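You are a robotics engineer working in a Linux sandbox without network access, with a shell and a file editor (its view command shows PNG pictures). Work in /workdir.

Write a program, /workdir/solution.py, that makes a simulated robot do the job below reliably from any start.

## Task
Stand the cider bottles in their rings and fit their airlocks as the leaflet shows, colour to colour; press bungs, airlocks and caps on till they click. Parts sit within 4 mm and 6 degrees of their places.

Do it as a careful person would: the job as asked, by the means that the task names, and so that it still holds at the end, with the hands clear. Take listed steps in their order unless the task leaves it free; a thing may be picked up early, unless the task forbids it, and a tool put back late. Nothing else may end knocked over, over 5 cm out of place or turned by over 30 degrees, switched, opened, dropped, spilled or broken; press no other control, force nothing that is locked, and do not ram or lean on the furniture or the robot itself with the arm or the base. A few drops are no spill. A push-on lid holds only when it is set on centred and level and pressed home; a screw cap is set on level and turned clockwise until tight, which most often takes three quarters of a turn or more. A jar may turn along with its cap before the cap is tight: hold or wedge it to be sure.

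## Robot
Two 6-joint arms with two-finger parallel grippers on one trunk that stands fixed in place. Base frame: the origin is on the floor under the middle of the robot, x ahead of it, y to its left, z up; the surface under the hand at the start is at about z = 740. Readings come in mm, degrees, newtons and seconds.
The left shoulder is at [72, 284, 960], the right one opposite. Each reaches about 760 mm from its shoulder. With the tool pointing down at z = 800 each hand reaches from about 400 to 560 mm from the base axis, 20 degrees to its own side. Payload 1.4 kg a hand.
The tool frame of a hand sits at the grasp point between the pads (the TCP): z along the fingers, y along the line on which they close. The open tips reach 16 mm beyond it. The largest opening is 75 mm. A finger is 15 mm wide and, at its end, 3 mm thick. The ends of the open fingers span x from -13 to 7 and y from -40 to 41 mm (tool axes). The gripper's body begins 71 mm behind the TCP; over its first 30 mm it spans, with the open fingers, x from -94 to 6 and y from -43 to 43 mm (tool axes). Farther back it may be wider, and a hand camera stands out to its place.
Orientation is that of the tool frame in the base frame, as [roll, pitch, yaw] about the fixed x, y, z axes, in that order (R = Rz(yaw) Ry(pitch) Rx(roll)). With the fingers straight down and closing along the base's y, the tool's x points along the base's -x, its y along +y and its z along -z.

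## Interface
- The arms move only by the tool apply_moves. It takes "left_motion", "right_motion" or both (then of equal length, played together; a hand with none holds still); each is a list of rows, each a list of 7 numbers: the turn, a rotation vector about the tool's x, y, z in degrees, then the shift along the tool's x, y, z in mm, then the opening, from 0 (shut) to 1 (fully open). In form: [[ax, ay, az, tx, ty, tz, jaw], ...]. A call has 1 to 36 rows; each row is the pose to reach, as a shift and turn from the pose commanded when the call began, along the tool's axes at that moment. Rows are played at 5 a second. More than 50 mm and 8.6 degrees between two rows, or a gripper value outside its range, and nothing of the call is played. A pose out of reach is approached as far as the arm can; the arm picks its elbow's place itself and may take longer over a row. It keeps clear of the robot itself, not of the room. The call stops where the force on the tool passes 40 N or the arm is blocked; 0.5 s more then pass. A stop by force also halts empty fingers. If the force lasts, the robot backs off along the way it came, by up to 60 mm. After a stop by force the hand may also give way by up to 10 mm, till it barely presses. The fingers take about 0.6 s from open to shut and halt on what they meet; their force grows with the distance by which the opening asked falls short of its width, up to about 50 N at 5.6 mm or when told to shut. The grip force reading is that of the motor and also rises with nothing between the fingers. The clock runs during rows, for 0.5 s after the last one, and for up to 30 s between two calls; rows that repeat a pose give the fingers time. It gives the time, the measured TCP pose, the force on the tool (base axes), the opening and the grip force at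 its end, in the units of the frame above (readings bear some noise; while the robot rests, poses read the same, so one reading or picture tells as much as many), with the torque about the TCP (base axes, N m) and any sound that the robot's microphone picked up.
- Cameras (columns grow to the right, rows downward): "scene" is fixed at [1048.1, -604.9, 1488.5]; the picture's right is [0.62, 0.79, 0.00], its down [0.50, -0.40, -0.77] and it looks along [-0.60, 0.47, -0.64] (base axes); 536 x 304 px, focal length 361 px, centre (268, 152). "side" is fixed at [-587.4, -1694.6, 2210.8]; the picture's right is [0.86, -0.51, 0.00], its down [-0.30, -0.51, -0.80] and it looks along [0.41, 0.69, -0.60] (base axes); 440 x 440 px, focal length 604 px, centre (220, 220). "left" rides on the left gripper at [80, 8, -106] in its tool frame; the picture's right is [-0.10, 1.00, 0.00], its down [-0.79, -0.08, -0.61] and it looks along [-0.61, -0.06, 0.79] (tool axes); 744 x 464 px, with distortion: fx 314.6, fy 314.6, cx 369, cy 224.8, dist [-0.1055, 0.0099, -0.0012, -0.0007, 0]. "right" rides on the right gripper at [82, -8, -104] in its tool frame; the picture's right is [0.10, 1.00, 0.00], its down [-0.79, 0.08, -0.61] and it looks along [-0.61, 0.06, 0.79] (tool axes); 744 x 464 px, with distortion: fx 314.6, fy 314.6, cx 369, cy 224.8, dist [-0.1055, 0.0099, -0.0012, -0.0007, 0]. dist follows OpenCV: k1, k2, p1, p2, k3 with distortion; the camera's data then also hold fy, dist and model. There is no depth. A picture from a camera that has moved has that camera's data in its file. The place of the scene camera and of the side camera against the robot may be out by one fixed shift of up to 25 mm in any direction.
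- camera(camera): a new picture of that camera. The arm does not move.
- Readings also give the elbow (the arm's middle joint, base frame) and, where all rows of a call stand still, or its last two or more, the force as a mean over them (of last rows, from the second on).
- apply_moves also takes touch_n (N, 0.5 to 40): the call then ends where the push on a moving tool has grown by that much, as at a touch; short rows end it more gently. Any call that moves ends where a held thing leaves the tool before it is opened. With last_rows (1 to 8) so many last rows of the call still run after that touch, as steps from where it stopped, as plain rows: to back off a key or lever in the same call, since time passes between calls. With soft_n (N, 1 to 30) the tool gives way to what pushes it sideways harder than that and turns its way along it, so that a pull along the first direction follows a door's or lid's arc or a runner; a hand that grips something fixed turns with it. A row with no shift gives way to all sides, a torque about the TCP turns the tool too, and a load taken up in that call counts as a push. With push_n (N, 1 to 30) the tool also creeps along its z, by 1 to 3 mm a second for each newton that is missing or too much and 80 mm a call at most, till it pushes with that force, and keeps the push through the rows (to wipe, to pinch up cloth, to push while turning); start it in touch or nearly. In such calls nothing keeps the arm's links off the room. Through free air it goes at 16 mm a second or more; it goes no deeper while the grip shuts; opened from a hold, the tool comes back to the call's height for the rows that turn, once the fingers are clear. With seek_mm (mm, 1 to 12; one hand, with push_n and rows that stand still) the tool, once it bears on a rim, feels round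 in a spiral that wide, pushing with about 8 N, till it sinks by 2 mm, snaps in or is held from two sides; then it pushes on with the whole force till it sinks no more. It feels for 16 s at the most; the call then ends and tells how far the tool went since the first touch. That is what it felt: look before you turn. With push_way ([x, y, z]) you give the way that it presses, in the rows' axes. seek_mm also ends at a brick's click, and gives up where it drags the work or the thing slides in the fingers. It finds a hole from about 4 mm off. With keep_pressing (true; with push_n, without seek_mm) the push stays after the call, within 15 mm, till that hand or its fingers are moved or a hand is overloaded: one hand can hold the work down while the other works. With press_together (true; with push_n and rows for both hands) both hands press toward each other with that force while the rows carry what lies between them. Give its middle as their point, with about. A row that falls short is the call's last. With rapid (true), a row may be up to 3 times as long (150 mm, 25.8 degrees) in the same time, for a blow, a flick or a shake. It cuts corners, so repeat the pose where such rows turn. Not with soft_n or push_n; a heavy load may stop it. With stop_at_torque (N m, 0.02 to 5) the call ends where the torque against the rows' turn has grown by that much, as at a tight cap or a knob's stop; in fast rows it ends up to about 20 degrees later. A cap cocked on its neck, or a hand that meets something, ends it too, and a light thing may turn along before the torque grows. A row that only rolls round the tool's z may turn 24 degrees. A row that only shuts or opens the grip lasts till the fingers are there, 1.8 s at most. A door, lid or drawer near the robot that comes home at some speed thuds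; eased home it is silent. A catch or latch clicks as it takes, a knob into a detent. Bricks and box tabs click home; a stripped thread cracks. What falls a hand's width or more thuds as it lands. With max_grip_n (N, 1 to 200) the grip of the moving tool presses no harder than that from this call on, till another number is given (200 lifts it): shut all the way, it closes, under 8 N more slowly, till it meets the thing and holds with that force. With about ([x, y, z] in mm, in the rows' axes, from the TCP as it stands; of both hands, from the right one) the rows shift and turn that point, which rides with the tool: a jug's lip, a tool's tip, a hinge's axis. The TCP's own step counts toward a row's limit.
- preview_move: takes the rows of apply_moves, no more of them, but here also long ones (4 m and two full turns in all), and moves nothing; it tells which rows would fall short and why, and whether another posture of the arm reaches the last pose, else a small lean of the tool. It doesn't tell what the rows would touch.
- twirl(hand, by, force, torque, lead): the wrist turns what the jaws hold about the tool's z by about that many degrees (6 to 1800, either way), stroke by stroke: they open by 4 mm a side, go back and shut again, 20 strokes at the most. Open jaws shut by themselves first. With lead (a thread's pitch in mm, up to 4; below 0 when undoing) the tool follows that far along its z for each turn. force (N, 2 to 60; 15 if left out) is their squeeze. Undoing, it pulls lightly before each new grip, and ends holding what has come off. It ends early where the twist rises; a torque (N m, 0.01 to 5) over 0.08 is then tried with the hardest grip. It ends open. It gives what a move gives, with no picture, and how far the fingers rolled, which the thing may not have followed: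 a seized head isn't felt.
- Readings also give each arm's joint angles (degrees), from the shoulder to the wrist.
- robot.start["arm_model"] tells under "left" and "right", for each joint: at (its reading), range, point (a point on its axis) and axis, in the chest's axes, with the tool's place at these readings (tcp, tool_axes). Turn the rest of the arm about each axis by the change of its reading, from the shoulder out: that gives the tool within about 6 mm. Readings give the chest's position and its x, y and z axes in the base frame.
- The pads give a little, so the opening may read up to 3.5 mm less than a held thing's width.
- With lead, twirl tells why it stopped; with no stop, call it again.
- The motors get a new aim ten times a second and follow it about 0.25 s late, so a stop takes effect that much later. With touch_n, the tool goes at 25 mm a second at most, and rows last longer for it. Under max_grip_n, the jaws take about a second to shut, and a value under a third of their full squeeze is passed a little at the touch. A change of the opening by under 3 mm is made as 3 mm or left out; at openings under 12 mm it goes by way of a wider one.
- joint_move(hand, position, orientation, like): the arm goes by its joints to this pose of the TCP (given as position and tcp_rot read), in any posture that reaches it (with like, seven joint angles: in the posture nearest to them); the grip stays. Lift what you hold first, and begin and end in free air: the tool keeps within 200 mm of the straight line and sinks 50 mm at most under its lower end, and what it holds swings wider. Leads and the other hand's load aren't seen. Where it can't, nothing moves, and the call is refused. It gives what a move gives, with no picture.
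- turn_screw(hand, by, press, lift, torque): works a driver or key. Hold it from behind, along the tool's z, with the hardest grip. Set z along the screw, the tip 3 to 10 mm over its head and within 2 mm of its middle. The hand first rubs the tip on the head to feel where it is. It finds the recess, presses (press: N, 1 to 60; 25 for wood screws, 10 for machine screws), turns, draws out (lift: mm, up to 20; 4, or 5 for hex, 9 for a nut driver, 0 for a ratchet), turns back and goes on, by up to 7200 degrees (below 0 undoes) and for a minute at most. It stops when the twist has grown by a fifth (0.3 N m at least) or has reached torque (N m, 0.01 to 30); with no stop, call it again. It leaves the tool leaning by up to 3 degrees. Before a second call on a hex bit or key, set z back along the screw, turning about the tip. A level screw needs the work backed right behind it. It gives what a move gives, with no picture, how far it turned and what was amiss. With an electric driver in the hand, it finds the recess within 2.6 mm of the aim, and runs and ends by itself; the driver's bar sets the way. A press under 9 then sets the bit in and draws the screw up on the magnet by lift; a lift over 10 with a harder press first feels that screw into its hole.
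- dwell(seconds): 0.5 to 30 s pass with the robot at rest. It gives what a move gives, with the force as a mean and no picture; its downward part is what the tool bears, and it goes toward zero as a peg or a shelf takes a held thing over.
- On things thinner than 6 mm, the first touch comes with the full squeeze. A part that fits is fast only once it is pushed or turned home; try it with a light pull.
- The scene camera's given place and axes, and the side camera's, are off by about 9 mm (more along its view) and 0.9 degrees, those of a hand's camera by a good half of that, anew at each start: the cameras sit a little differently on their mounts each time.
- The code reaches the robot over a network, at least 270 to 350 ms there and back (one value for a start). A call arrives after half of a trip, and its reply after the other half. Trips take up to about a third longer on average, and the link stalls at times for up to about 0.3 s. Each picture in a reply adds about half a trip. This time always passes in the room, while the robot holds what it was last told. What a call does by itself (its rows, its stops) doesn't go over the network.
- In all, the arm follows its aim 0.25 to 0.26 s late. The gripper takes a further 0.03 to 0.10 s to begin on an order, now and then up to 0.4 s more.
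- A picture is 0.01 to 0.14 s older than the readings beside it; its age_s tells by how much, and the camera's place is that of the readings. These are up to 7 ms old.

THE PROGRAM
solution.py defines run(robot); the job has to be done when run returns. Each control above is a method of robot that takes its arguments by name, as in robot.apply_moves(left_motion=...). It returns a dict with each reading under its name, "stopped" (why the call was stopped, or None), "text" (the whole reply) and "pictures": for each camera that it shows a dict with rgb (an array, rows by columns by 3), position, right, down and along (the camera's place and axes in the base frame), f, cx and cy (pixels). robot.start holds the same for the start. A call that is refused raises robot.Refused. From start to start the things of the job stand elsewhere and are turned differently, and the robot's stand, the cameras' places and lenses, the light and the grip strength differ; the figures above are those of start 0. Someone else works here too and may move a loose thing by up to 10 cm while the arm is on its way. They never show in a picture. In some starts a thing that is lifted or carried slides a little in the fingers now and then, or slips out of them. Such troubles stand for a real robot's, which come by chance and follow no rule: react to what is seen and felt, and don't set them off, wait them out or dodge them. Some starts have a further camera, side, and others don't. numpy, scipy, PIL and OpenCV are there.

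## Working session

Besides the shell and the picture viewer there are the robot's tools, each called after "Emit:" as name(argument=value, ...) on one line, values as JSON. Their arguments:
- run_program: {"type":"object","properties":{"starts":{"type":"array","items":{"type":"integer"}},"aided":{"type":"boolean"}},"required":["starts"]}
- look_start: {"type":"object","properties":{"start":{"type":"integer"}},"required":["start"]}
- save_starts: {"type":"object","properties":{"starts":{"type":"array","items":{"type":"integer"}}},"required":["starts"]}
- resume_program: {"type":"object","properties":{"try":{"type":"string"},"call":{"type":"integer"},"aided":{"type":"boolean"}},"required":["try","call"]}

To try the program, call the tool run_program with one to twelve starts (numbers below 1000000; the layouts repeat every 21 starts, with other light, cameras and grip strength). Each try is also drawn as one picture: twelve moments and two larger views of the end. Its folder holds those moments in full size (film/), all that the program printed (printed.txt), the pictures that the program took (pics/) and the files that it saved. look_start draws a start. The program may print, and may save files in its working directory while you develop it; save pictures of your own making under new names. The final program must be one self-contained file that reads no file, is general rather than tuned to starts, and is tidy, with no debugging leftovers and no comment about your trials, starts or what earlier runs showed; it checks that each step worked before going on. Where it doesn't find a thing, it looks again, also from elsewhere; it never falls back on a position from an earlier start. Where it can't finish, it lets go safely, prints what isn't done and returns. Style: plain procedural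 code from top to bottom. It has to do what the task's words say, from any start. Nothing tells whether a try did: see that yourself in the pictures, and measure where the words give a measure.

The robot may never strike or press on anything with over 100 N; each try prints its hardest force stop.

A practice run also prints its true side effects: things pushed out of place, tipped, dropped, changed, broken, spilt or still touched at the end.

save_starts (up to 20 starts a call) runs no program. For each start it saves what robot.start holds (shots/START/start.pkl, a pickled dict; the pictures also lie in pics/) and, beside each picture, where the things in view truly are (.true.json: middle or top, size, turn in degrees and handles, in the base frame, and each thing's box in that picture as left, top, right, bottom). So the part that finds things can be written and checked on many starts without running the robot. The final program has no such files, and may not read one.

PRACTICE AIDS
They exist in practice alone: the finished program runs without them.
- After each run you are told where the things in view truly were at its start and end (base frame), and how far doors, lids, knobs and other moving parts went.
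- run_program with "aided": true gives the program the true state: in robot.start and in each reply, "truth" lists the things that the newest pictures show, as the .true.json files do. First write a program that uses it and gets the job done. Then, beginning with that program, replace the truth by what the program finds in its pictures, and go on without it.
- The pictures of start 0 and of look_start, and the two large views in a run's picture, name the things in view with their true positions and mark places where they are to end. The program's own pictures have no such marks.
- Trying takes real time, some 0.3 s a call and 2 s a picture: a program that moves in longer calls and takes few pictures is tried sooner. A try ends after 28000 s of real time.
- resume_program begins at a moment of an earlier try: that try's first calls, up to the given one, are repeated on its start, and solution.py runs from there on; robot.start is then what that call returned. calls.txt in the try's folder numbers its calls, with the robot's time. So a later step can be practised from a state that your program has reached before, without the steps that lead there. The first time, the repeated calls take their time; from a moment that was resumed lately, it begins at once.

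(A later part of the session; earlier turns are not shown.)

```bash
cd /workdir && ls && wc -l src/*.py && cat src/1_model.py
```

```text
an1.py
an2.py
an3.py
an4.py
an5.py
an6.py
an7.py
both.sh
cal21.py
cams.pkl
exp
kin.py
kin0.py
maps
mk.sh
o1
o2
off.py
p1.pkl
p2.pkl
pics
runs
shots
solution.py
src
start0
t1.py
t10.py
t11.py
t2.py
t3.py
t4.py
t5.py
t6.py
t7.py
t8.py
t9.py
util.py
view
vis0.py
  201 src/1_model.py
  363 src/2_see.py
  217 src/3_find.py
  258 src/4_plan.py
 1039 total
"""Stand the cider bottles in their rings and fit bungs, airlocks, floats and caps to them.

The hand cameras match outlines of known shapes; one Kalman filter keeps the poses of all things
together with the errors of both arms and cameras.  Units: mm, degrees, newtons; base frame.
"""
from types import SimpleNamespace as Record

import cv2
import numpy as np
from scipy.sparse.csgraph import shortest_path

X, Y, Z = np.eye(3)
TABLE = 740.0
TRAY = TABLE + 20
COLOURS = ("red", "green", "blue")
world = Record()


# ---------------------------------------------------------------- geometry

def turn(vector):
    """Rotation matrix of a rotation vector."""
    return cv2.Rodrigues(np.radians(np.asarray(vector, float)))[0]


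def angles(R):
    """Rotation vector of a rotation matrix."""
    return np.degrees(cv2.Rodrigues(np.ascontiguousarray(R))[0].ravel())


def norm(v):
    return np.sqrt((v * v).sum(-1))


def unit(v):
    return v / (norm(v)[..., None] + 1e-12)


def heading(v):
    return np.degrees(np.arctan2(v[..., 1], v[..., 0]))


def level(angle):
    """Horizontal unit vector(s) with this heading."""
    a = np.radians(angle)
    return np.stack([np.cos(a), np.sin(a), 0 * a], -1)


def wrap(angle):
    return (angle + 180) % 360 - 180


def between(a, b):
    return np.degrees(np.arccos(np.clip(unit(a) @ unit(b), -1, 1)))


def compose(a, b):
    """Pose b, given in the frame of pose a, in a's parent frame; a pose is (position, rotation)."""
    return a[0] + a[1] @ b[0], a[1] @ b[1]


def invert(a):
    return -a[1].T @ a[0], a[1].T


def aimed(azimuth, tilt):
    """Tool rotation(s) with level jaws, the fingers leaning from straight down towards the azimuth."""
    t = np.radians(tilt)[..., None]
    ahead = level(azimuth)
    along, across = ahead * np.sin(t) - Z * np.cos(t), level(azimuth + 90) + 0 * t
    return np.stack([np.cross(across, along), across, along], -1)


def lying(yaw):
    """Rotation of a thing on its side whose foot points along this heading."""
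    return turn(Z * yaw) @ turn(Y * -90)


# ---------------------------------------------------------------- arm

LINKS = np.array([[20, 0, 0], [0, 0, 264], [-60, 0, 245], [0, 0, 74], [0, 0, 0], [44, 0, 166.3]])
AXES = np.array([Z, Y, Y, Y, X, Z])
LIMITS = np.array([[-140, -85, 21, -85, -85, -115], [140, 115, 170, 85, 85, 115]])
MASSES = ((1.4, 1, 0.5), (1.0, 2, 0.5), (0.45, 2, 1), (0.4, 3, 1), (0.9, 5, 0.4))  # kg, link, share of it
COMPLIANCE = np.array([0.15, 0.15, 0.16, 3.8, 3.8, 3.8])  # degrees per N m

# An arm's errors: joint offsets, passing joint play, sag per N m, shift and turn of its foot and of
# its camera, and the bias of edges in its pictures (px).
OFFSET, PLAY, SAG, FOOT, MOUNT = (slice(k, k + 6) for k in range(0, 30, 6))
BIAS, ERRORS = 30, 31
ERROR_MEAN = np.r_[0, 0.6, -1.3, 1.1, 0, 0, np.zeros(6), 0, 0.04, 0.06, 0.15, 0.4, 0,
                   0.5, 0.5, -5, -0.15, -0.85, 0, np.zeros(7)]
ERROR_SIGMA = np.r_[0.6, 0.7, 1.0, 2.8, 1.5, 2.5, 0.16, 0.1, 0.1, 0.15, 0.2, 0.2, 0, 0.04, 0.07, 0.25, 0.4, 0.1,
                    3, 3, 3.5, 0.3, 0.45, 0, 5.5, 5.5, 5.5, 0.4, 0.4, 0.4, 0.25]
HOME = np.array([0, 20, 80, 80, 0, 0.0])  # the posture round which the read position is about right


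def chain(arm, q):
    """Joint origins (then the TCP), joint axes and the tool's rotation at joint angles q."""
    points, axes, R = [arm.base], [], np.eye(3)
    for angle, axis, link in zip(q, AXES, LINKS):
        axes.append(R @ axis)
        R = R @ turn(axis * angle)
        points.append(points[-1] + R @ link)
    return np.array(points), np.array(axes), R


def forward(arm, q):
    points, _, R = chain(arm, q)
    return points[-1], R


def inverse(arm, p, R):
    """Joint angles for tool pose(s); out of reach, the elbow's angle falls below its limit."""
    wrist = p - R @ LINKS[5] - arm.base
    yaw = heading(wrist)
    ahead, left = (np.einsum("...i,...ij->...j", level(yaw + a), R) for a in (0, 90))
    bend = np.arcsin(np.clip(-left[..., 2], -1, 1))
    pitch = np.arctan2(ahead[..., 2], R[..., 2, 2]) % (2 * np.pi)
    roll = np.arctan2(left[..., 0], left[..., 1])
    out = norm(wrist[..., :2]) - LINKS[0, 0] - LINKS[3, 2] * np.sin(pitch)
    up = wrist[..., 2] - LINKS[3, 2] * np.cos(pitch)
    upper, fore = norm(LINKS[1]), norm(LINKS[2])
    fold = np.arccos(np.clip((out ** 2 + up ** 2 - upper ** 2 - fore ** 2) / (2 * upper * fore), -1, 1))
    shoulder = np.arctan2(out, up) - np.arctan2(fore * np.sin(fold), upper + fore * np.cos(fold))
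    elbow = fold - np.arctan2(LINKS[2, 0], LINKS[2, 2])
    return np.degrees(np.stack([np.radians(yaw), shoulder, elbow, pitch - shoulder - elbow, bend, roll], -1))


def jacobian(arm, q, point):
    """Shift of a point on the tool (mm) and its turn (degrees) for each degree of each joint."""
    points, axes, _ = chain(arm, q)
    return np.hstack([np.radians(np.cross(axes, point - points[:6])), axes]).T


def weight_torques(arm, q):
    points, axes, _ = chain(arm, q)
    torques = np.zeros(6)
    for mass, link, share in MASSES:
        centre = points[link] + share * (points[link + 1] - points[link])
        lever = centre - points[:link + 1]
        torques[:link + 1] += mass * 0.00981 * (lever[:, 0] * axes[:link + 1, 1] - lever[:, 1] * axes[:link + 1, 0])
    return torques


def joint_error(arm, q):
    """How far the joints truly stand from their readings q."""
    return arm.errors[OFFSET] + arm.errors[PLAY] + arm.errors[SAG] * weight_torques(arm, q)


def true_pose(arm, q):
    return compose(foot_error(arm), forward(arm, q + joint_error(arm, q)))


def foot_error(arm):
    R = turn(arm.errors[FOOT][3:])
    return arm.base + arm.errors[FOOT][:3] - R @ arm.base, R


# ---------------------------------------------------------------- shapes

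def lathe(*profile):
    """Corner points of a convex piece with these (height, radius) rings."""
    return np.concatenate([r * level(np.arange(0, 360, 10.0)) + h * Z for h, r in profile])


def block(xs, ys, zs):
    return np.array([[x, y, z] for x in xs for y in ys for z in zs], float)


# Convex pieces from the foot up, each with whether it bears the thing's colour.
PIECES = {
    "ring": [(lathe((0, 37.5), (20, 37.5)), True)],
    "bottle": [(lathe((0, 31), (25, 33)), False), (lathe((25, 33.1), (85, 33.1)), True),
               (lathe((85, 33.1), (100, 33), (122, 16)), False), (lathe((122, 16), (145, 17)), False)],
    "bung": [(lathe((0, 10.3), (3, 11.5), (12, 11.5)), True), (lathe((11.7, 17), (25.3, 17), (26, 16.3)), True)],
    "airlock": [(lathe((0, 3), (3, 4.5), (15, 4.5)), True), (lathe((15, 8.5), (29, 8.5)), True),
                (lathe((29, 12), (33, 17), (46, 17), (82, 16.8)), True)],
    "float": [(lathe((0, 11), (42, 11), (44, 9.5)), True)],
    "cap": [(lathe((0, 20), (12.5, 20), (14, 18.5)), True)],
    "rack": [(block((-90, 90), (-30, 30), (0, 29.9)), False), (block((-90, 90), (-30, 30), (30,)), True)],
}
# Cylinders (radius, from, to) that enclose each round thing.
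CYLINDERS = {
    "ring": [(37.5, 0, 20)], "bottle": [(33, 0, 108), (25, 108, 118), (17, 118, 145)],
    "bung": [(11.5, 0, 12), (17, 12, 26)], "airlock": [(4.5, 0, 15), (8.5, 15, 29), (17, 29, 82)],
    "float": [(11, 0, 44)], "cap": [(20, 0, 14)],
}
LENGTH = {kind: pieces[-1][2] for kind, pieces in CYLINDERS.items()}
RADIUS = {kind: max(piece[0] for piece in pieces) for kind, pieces in CYLINDERS.items()}
SEAT = {"bottle": 0, "bung": 133, "airlock": 143, "float": 177, "cap": 216}  # height of each foot in a stack

# One finger in the tool frame, y from its pad: the outline near its tip, and its whole body.
FINGER_EDGE = np.array([[-25.9, 0, -10], [-6.15, 0, 14.8], [5.8, -0.2, 14], [5.8, 2.5, 14],
                        [5.8, 7.25, -12.7], [5.8, 16.55, -35]])
FINGER_BODY = np.vstack([FINGER_EDGE, block((6, -58), (0, 24), (-52, -70))])
PALM = block((6, -96), (-46, 46), (-68, -100))


def finger(points, width, side):
    return (points + Y * width / 2) * [1, side, 1]
```

```bash
cd /workdir && cat src/2_see.py
```

```text
# ---------------------------------------------------------------- the filter

def new_world(robot):
    """Set up both arms and all things of the job, none of them found yet."""
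    world.robot, world.reply = robot, robot.start
    world.arms = [Record(name=name, base=np.array([60, side * 300, 960.0]), side=side, slot=k * ERRORS,
                         errors=ERROR_MEAN.copy(), command=None, jaw=1.0, load=None, last_q=None)
                  for k, (name, side) in enumerate((("left", 1), ("right", -1)))]
    names = [(kind, colour) for kind in ("ring", "bottle", "bung", "cap", "airlock") for colour in COLOURS]
    names += [("rack", "yellow")] + [("float", "white")] * 3
    world.things = [Record(kind=kind, colour=colour, slot=2 * ERRORS + 6 * k, pose=None, holder=None,
                           stack=[kind]) for k, (kind, colour) in enumerate(names)]
    world.cov = np.zeros((2 * ERRORS + 6 * len(names),) * 2)
    for arm in world.arms:
        root = np.eye(ERRORS)
        root[FOOT, OFFSET][:3] = -jacobian(arm, HOME, forward(arm, HOME)[0])[:3]
        own = slice(arm.slot, arm.slot + ERRORS)
        world.cov[own, own] = root * ERROR_SIGMA ** 2 @ root.T


def the(kind, colour):
    return next(t for t in world.things if t.kind == kind and t.colour == colour)


def slots(thing):
    return slice(thing.slot, thing.slot + 6)


def assume(thing, pose, sigma, holder=None):
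    """Forget what was known of a thing's pose and start from this one."""
    thing.pose, thing.holder = pose, holder
    world.cov[slots(thing), :] = world.cov[:, slots(thing)] = 0
    loosen(thing, sigma)


def loosen(thing, sigma):
    world.cov[slots(thing), slots(thing)] += np.diag(np.square(sigma, dtype=float))


def let_play(arm, q):
    """Joint play is forgotten as the joints travel."""
    if arm.last_q is not None:
        keep = np.exp(-np.abs(q - arm.last_q).max() / 25 - 0.1)
        play = np.arange(ERRORS)[PLAY] + arm.slot
        arm.errors[PLAY] *= keep
        world.cov[play, :] *= keep
        world.cov[:, play] *= keep
        world.cov[play, play] += (1 - keep ** 2) * ERROR_SIGMA[PLAY] ** 2
    arm.last_q = q


def sensitivity(view, thing, pose):
    """How the thing's pose against the camera, and the edge bias, depend on the filter's state."""
    A = np.zeros((10, len(world.cov)))
    own = A[:, view.arm.slot:view.arm.slot + ERRORS]
    R = view.tool[1]
    own[:3, MOUNT] = np.hstack([-R, -np.radians(np.cross(R.T, pose[0] - view.camera[0]).T)])
    own[3:6, MOUNT] = np.hstack([0 * R, -R])
    own[6, BIAS] = 1
    if thing.holder:
        A[:6, slots(thing)] = np.kron(np.eye(2), R)
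    else:
        own[:6, OFFSET] = own[:6, PLAY] = -jacobian(view.arm, view.q, pose[0])
        own[:6, SAG] = own[:6, OFFSET] * weight_torques(view.arm, view.q)
        own[:6, FOOT] = -np.eye(6)
        own[:3, FOOT][:, 3:] = -np.radians(np.cross(np.eye(3), pose[0] - view.arm.base).T)
        A[:6, slots(thing)] = np.eye(6)
    return A


def correct(step):
    for arm in world.arms:
        arm.errors += step[arm.slot:arm.slot + ERRORS]
    for thing in world.things:
        if thing.pose:
            thing.pose = moved(thing.pose, step[slots(thing)])


def moved(pose, twist):
    return pose[0] + twist[:3], turn(twist[3:6]) @ pose[1]


def absorb(view, match):
    """Take a match into the filter."""
    gain = world.cov @ match.A.T
    correct(gain @ match.pull)
    world.cov -= gain @ match.weight @ gain.T
    world.cov = (world.cov + world.cov.T) / 2
    place_camera(view)


# ---------------------------------------------------------------- pictures

def read_pose(arm):
    roll, pitch, yaw = world.reply[arm.name + "_tcp_rot"]
    return np.array(world.reply[arm.name + "_position"], float), turn(Z * yaw) @ turn(Y * pitch) @ turn(X * roll)


def read_width(arm):
    return world.reply[arm.name + "_gripper_width"]


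def make_view(arm, picture):
    """A picture with its camera, its colour fields and the part of it that the hand hides."""
    u, _, vt = np.linalg.svd(np.array([picture["right"], picture["down"], picture["along"]], float).T)
    view = Record(arm=arm, lens=picture, q=inverse(arm, *read_pose(arm)), width=read_width(arm),
                  mount=compose(invert(read_pose(arm)), (np.array(picture["position"], float), u @ vt)))
    view.rgb = cv2.GaussianBlur(picture["rgb"].astype(np.float32), (0, 0), 0.6)
    r, g, b = cv2.split(cv2.GaussianBlur(view.rgb, (0, 0), 0.6))
    scale = np.maximum(np.maximum(r, g), b) + 20
    tints = {"red": r - g - 1.2 * np.maximum(g - b, 0), "green": g - np.maximum(r, b),
             "blue": b - np.maximum(r, 0.5 * (r + g)), "yellow": g - b - np.maximum(r - g, 0)}
    view.tints = {colour: tint / scale for colour, tint in tints.items()}
    for tint in view.tints.values():
        tint -= np.median(tint[:200:4, ::4])
    view.tints["dark"] = -np.log(scale) / 3
    place_camera(view)
    return view


def place_camera(view):
    view.tool = true_pose(view.arm, view.q)
    view.camera = compose(view.tool, moved(view.mount, view.arm.errors[MOUNT]))


def project(view, points):
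    local = (points - view.camera[0]) @ view.camera[1]
    depth = np.maximum(local[..., 2], 1)
    x, y = local[..., 0] / depth, local[..., 1] / depth
    k1, k2, p1, p2, k3 = view.lens["dist"]
    r2 = np.minimum(x * x + y * y, 4)
    gain = 1 + r2 * (k1 + r2 * (k2 + r2 * k3))
    u = x * gain + 2 * p1 * x * y + p2 * (r2 + 2 * x * x)
    v = y * gain + 2 * p2 * x * y + p1 * (r2 + 2 * y * y)
    return np.stack([view.lens["f"] * u + view.lens["cx"], view.lens["fy"] * v + view.lens["cy"]], -1)


def cast(view, pixels, height):
    """The points at this height that these pixels show."""
    lens = view.lens
    K = np.array([[lens["f"], 0, lens["cx"]], [0, lens["fy"], lens["cy"]], [0, 0, 1]])
    flat = cv2.undistortPoints(np.reshape(pixels, (-1, 1, 2)).astype(float), K, np.array(lens["dist"], float))[:, 0]
    rays = np.c_[flat, np.ones(len(flat))] @ view.camera[1].T
    return view.camera[0] + rays * ((height - view.camera[0][2]) / np.minimum(rays[:, 2:], -1e-3))


def sample(image, pixels):
    grid = pixels.reshape(len(pixels), -1, 2).astype(np.float32)
    values = cv2.remap(image, grid, None, cv2.INTER_LINEAR, borderMode=cv2.BORDER_REPLICATE)
    return values.reshape(pixels.shape[:-1] + image.shape[2:])


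def lookup(mask, pixels):
    u, v = np.rint(pixels).astype(int).T
    return mask[np.clip(v, 0, mask.shape[0] - 1), np.clip(u, 0, mask.shape[1] - 1)]


def in_front(view, points):
    return ((points - view.camera[0]) @ view.camera[1][:, 2]).min() > 10


def rim(view, points):
    """Points every few pixels round a convex piece's silhouette, and the way the silhouette runs."""
    local = (points - view.camera[0]) @ view.camera[1]
    flat = (local[:, :2] / np.maximum(local[:, 2:], 10) * view.lens["f"]).astype(np.float32)
    corners = cv2.convexHull(flat, returnPoints=False).ravel()
    corners = np.r_[corners, corners[0]]
    lengths = norm(np.diff(flat[corners], axis=0)) + 1e-6
    marks = np.r_[0, np.cumsum(lengths)]
    at = np.linspace(0, marks[-1], int(np.clip(marks[-1] / 3, 12, 90)), endpoint=False) + 1e-7
    k = np.searchsorted(marks, at) - 1
    runs = np.diff(points[corners], axis=0)[k]
    return points[corners][k] + runs * ((at - marks[k]) / lengths[k])[:, None], unit(runs)


def paint(mask, view, points, value):
    cv2.fillPoly(mask, [np.clip(project(view, points) * 8, -3e4, 3e4).astype(np.int32)], value, shift=3)


def pose_in(view, thing):
    return compose(view.tool, thing.pose) if thing.holder else thing.pose


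def pieces_of(thing, pose):
    parts = [(kind, SEAT[kind] if k else 0) for k, kind in enumerate(thing.stack) if k == 0 or kind != "float"]
    return [(pose[0] + (points + Z * height) @ pose[1].T, coloured)
            for kind, height in parts for points, coloured in PIECES[kind]]


def paint_thing(mask, view, thing):
    for points, _ in pieces_of(thing, pose_in(view, thing)):
        paint(mask, view, rim(view, points)[0], 1)


def mark_hidden(view):
    """Note what the palm hides, what the whole hand hides, and which thing is foremost at each pixel."""
    mask = np.ones(view.rgb.shape[:2], np.uint8)
    mask[1:-1, 1:-1] = 0
    grow = np.ones((9, 9), np.uint8)
    paint(mask, view, rim(view, view.tool[0] + PALM @ view.tool[1].T)[0], 1)
    view.behind_palm = cv2.dilate(mask, grow)
    for side in (1, -1):
        paint(mask, view, rim(view, view.tool[0] + finger(FINGER_BODY, view.width, side) @ view.tool[1].T)[0], 1)
    if view.arm.load:
        paint_thing(mask, view, view.arm.load)
    view.behind_hand = cv2.dilate(mask, grow)
    view.nearest, view.owner = np.full(mask.shape, 1e6, np.float32), np.zeros_like(mask)
    pieces = [(norm(points.mean(0) - view.camera[0]), points, thing.slot) for thing in world.things
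              if thing.pose and not thing.holder and thing.kind != "ring" for points, _ in pieces_of(thing, thing.pose)]
    for distance, points, slot in sorted(pieces, key=lambda piece: -piece[0]):
        if in_front(view, points):
            points = rim(view, points)[0]
            paint(view.nearest, view, points, distance)
            paint(view.owner, view, points, slot)


def normals_at(view, points, runs):
    pixels = project(view, points)
    tangents = unit(project(view, points + 0.05 * runs) - pixels)
    return pixels, np.c_[tangents[:, 1], -tangents[:, 0]]


def outline(view, thing, pose):
    """The visible border of a thing's colour: points, pixels, outward normals, share in view, and a mask."""
    if thing.kind == "fingers":
        at = np.r_[np.linspace(0.2, 0.9, 8), 1.4, 1.6, 2.5, 2.5, np.linspace(3.15, 3.85, 8), np.linspace(4.2, 4.8, 6)]
        k = at.astype(int)
        runs = np.diff(FINGER_EDGE, axis=0)[k]
        edge = FINGER_EDGE[k] + runs * (at - k)[:, None]
        points = pose[0] + np.vstack([finger(edge, view.width, side) for side in (1, -1)]) @ pose[1].T
        runs = np.vstack([runs, runs * [-1, 1, -1]]) @ pose[1].T
        return Record(points=points, share=1.0, **dict(zip(("pixels", "normals"), normals_at(view, points, runs))))
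    pieces = sorted(pieces_of(thing, pose), key=lambda piece: -norm(piece[0].mean(0) - view.camera[0]))
    ids, rims = np.zeros(view.rgb.shape[:2], np.uint8), []
    for k, (points, coloured) in enumerate(pieces, 1):
        points, runs = rim(view, points)
        paint(ids, view, points, k)
        rims.append((points, runs, np.full(len(points), k)))
    points, runs, own = map(np.concatenate, zip(*rims))
    pixels, normals = normals_at(view, points, runs)
    coloured = np.array([False] + [piece[1] for piece in pieces])
    inside, outside = lookup(ids, pixels - 1.5 * normals), lookup(ids, pixels + 2 * normals)
    border = (inside == own) & (outside < own) & (coloured[own] != coloured[outside])
    shown = border & (lookup(view.behind_palm if thing.holder else view.behind_hand, pixels) == 0)
    covered = lookup(view.nearest, pixels) < norm(points - view.camera[0]) + 3
    shown &= ~covered | (lookup(view.owner, pixels) == thing.slot)
    normals[~coloured[own]] *= -1
    return Record(points=points[shown], pixels=pixels[shown], normals=normals[shown],
                  share=shown.sum() / max(border.sum(), len(own) * 0.25), ids=ids, coloured=coloured)


def contrast(view, colour, inner, outer):
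    """0 to 1: how much these pairs of pixels look like the inside and the outside of a thing."""
    if colour == "white":
        a, b = sample(view.rgb, inner), sample(view.rgb, outer)
        pale = np.clip((a.min(-1) / (a.max(-1) + 1) - 0.5) * 10, 0, 1)
        return pale * np.clip((norm(a - b) / (norm(b) + 60) - 0.015) / 0.06, 0, 1)
    a, b = sample(view.tints[colour], inner), sample(view.tints[colour], outer)
    step = (a - b) / (0.15 + 0.3 * np.maximum(b, 0))
    return np.clip(step * (2 if colour == "yellow" else 1), 0, 1)


def best_shift(view, colour, line, reach):
    """The shift of an outline, within so many pixels, that lays it best on edges of this colour."""
    steps = np.linspace(-reach, reach, 2 * int(min(reach / 1.5, 20) + 1) + 1)
    shifts = np.stack(np.meshgrid(steps, steps), -1).reshape(-1, 2)
    every = len(line.pixels) // 50 + 1
    pixels, normals = line.pixels[::every] + shifts[:, None], line.normals[::every] * max(2, reach / 15)
    scores = contrast(view, colour, pixels - normals, pixels + normals).mean(1) - 0.03 * norm(shifts) / reach
    return shifts[scores.argmax()], scores.max()


def edge_offsets(view, colour, line, span):
    """For each outline point, how far along its normal the edge lies, and whether there is one."""
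    at = np.arange(-span - 2, span + 2.01, 0.5)
    pixels = line.pixels[:, None] + at[:, None] * line.normals[:, None]
    rgb = sample(view.rgb, pixels)
    gate = contrast(view, colour, pixels[:, :-8], pixels[:, 8:])
    strength = gate * norm(rgb[:, 2:-6] - rgb[:, 6:-2]) / (1 + (at[4:-4] / span) ** 2)
    k, rows = strength.argmax(1), np.arange(len(rgb))
    window = rgb[rows[:, None], k[:, None] + np.arange(9)]
    slope = np.maximum((np.diff(window, axis=1) * (window[:, -1] - window[:, 0])[:, None]).sum(-1), 0) ** 2 + 1e-6
    offsets = at[k + 4] + (slope * np.arange(-1.75, 2, 0.5)).sum(1) / slope.sum(1)
    return offsets, (gate[rows, k] > 0.45) & (np.abs(offsets) < span)


def fit(view, thing, reach=None):
    """Fit a thing's outline to the picture, starting from and held by what the filter knows."""
    start = pose_in(view, thing)
    line = outline(view, thing, start)
    if len(line.points) < 10 or line.share < 0.25:
        return None
    A = sensitivity(view, thing, start)
    scale = view.lens["f"] / norm(line.points.mean(0) - view.camera[0])
    prior = A @ world.cov @ A.T + np.diag(np.r_[np.zeros(7), 0.25, 0.25, 0.2 + 0.12 * scale] ** 2)
    bias = view.arm.errors[BIAS]
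    twist, pose = np.zeros(10), start
    for span in (None, 4, 2.5, 2):
        slope = np.stack([((project(view, line.points + 0.05 * axis) - line.pixels) * line.normals).sum(1) / 0.05
                          for axis in (X, Y, Z)], 1)
        ones = np.ones(len(slope))
        J = np.c_[slope, np.radians(np.cross(line.points - pose[0], slope)), ones, line.normals, ones]
        if span is None:
            reach = reach or np.clip(3.5 * np.sqrt(np.percentile(((J @ prior) * J).sum(1), 80)), 3, 70)
            shift, quality = best_shift(view, thing.colour, line, reach)
            if quality < 0.3:
                return None
            misses, weights = line.normals @ shift, ones / 4
        else:
            offsets, found = edge_offsets(view, thing.colour, line, span + (span == 4) * min(reach / 8, 3))
            misses = offsets - bias - J[:, 6:] @ twist[6:]
            weights = found / 0.25 * min(1, 60 / len(ones))
        target, trust = misses + J @ twist, weights
        for _ in range(4):
            info = J.T @ (J * trust[:, None])
            ease = np.linalg.inv(np.eye(10) + info @ prior)
            pull = ease @ (J.T @ (trust * target))
            misses = target - J @ prior @ pull
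            trust = weights / (1 + (misses / ((span or 4) * 0.3)) ** 2)
        twist = prior @ pull
        pose = moved(start, twist)
        if span != 2:
            line = outline(view, thing, pose)
            if len(line.points) < 10:
                return None
    good = found & (np.abs(misses) < 0.7 + 0.2 * scale)
    return Record(score=good.mean(), count=good.sum(), surprise=np.sqrt(max(pull @ twist, 0)), pose=pose, line=line,
                  A=A, pull=pull, weight=ease @ info, misses=misses, found=found)


def looks_right(view, thing, match):
    """Whether a fitted outline is filled as this kind of thing would be."""
    line, (p, R) = match.line, match.pose
    free = (view.behind_palm if thing.holder else view.behind_hand) == 0
    free &= (view.nearest > norm(p - view.camera[0])) | (view.owner == thing.slot)
    if thing.colour != "white":
        tint = view.tints[thing.colour]
        floor, least, most = {"ring": (0.25, 0.15, 0.92), "bottle": (0.08, 0.55, 1)}.get(thing.kind, (0.08, 0.7, 1))
        inside = tint[line.coloured[line.ids] & free]
        if not len(inside) or not least <= (inside > floor).mean() <= most:
            return False
    if thing.kind in ("bung", "cap") and R[:, 2] @ unit(view.camera[0] - p) > 0.4:
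        top = p + R[:, 2] * LENGTH[thing.kind]
        pixels = project(view, top + np.vstack([0 * X, lathe((0, 11.5))]) @ R.T)
        light = sample(view.rgb, pixels).sum(1)
        return not lookup(free, pixels)[0] or (light[0] < 0.82 * np.median(light[1:])) == (thing.kind == "bung")
    return True


def calibrate_on_fingers(arm, views):
    """Find where the camera sits on the hand from the outline of the open fingers."""
    picture = dict(views[0].lens, rgb=np.mean([view.lens["rgb"] for view in views], axis=0))
    view = make_view(arm, picture)
    view.q, view.mount, view.width = views[0].q, views[0].mount, np.mean([view.width for view in views])
    place_camera(view)
    fingers = Record(kind="fingers", colour="dark", pose=(0 * X, np.eye(3)), holder=arm, slot=len(world.cov) - 6)
    for _ in range(2):
        match = fit(view, fingers, 45)
        if match:
            absorb(view, match)
    return match
```

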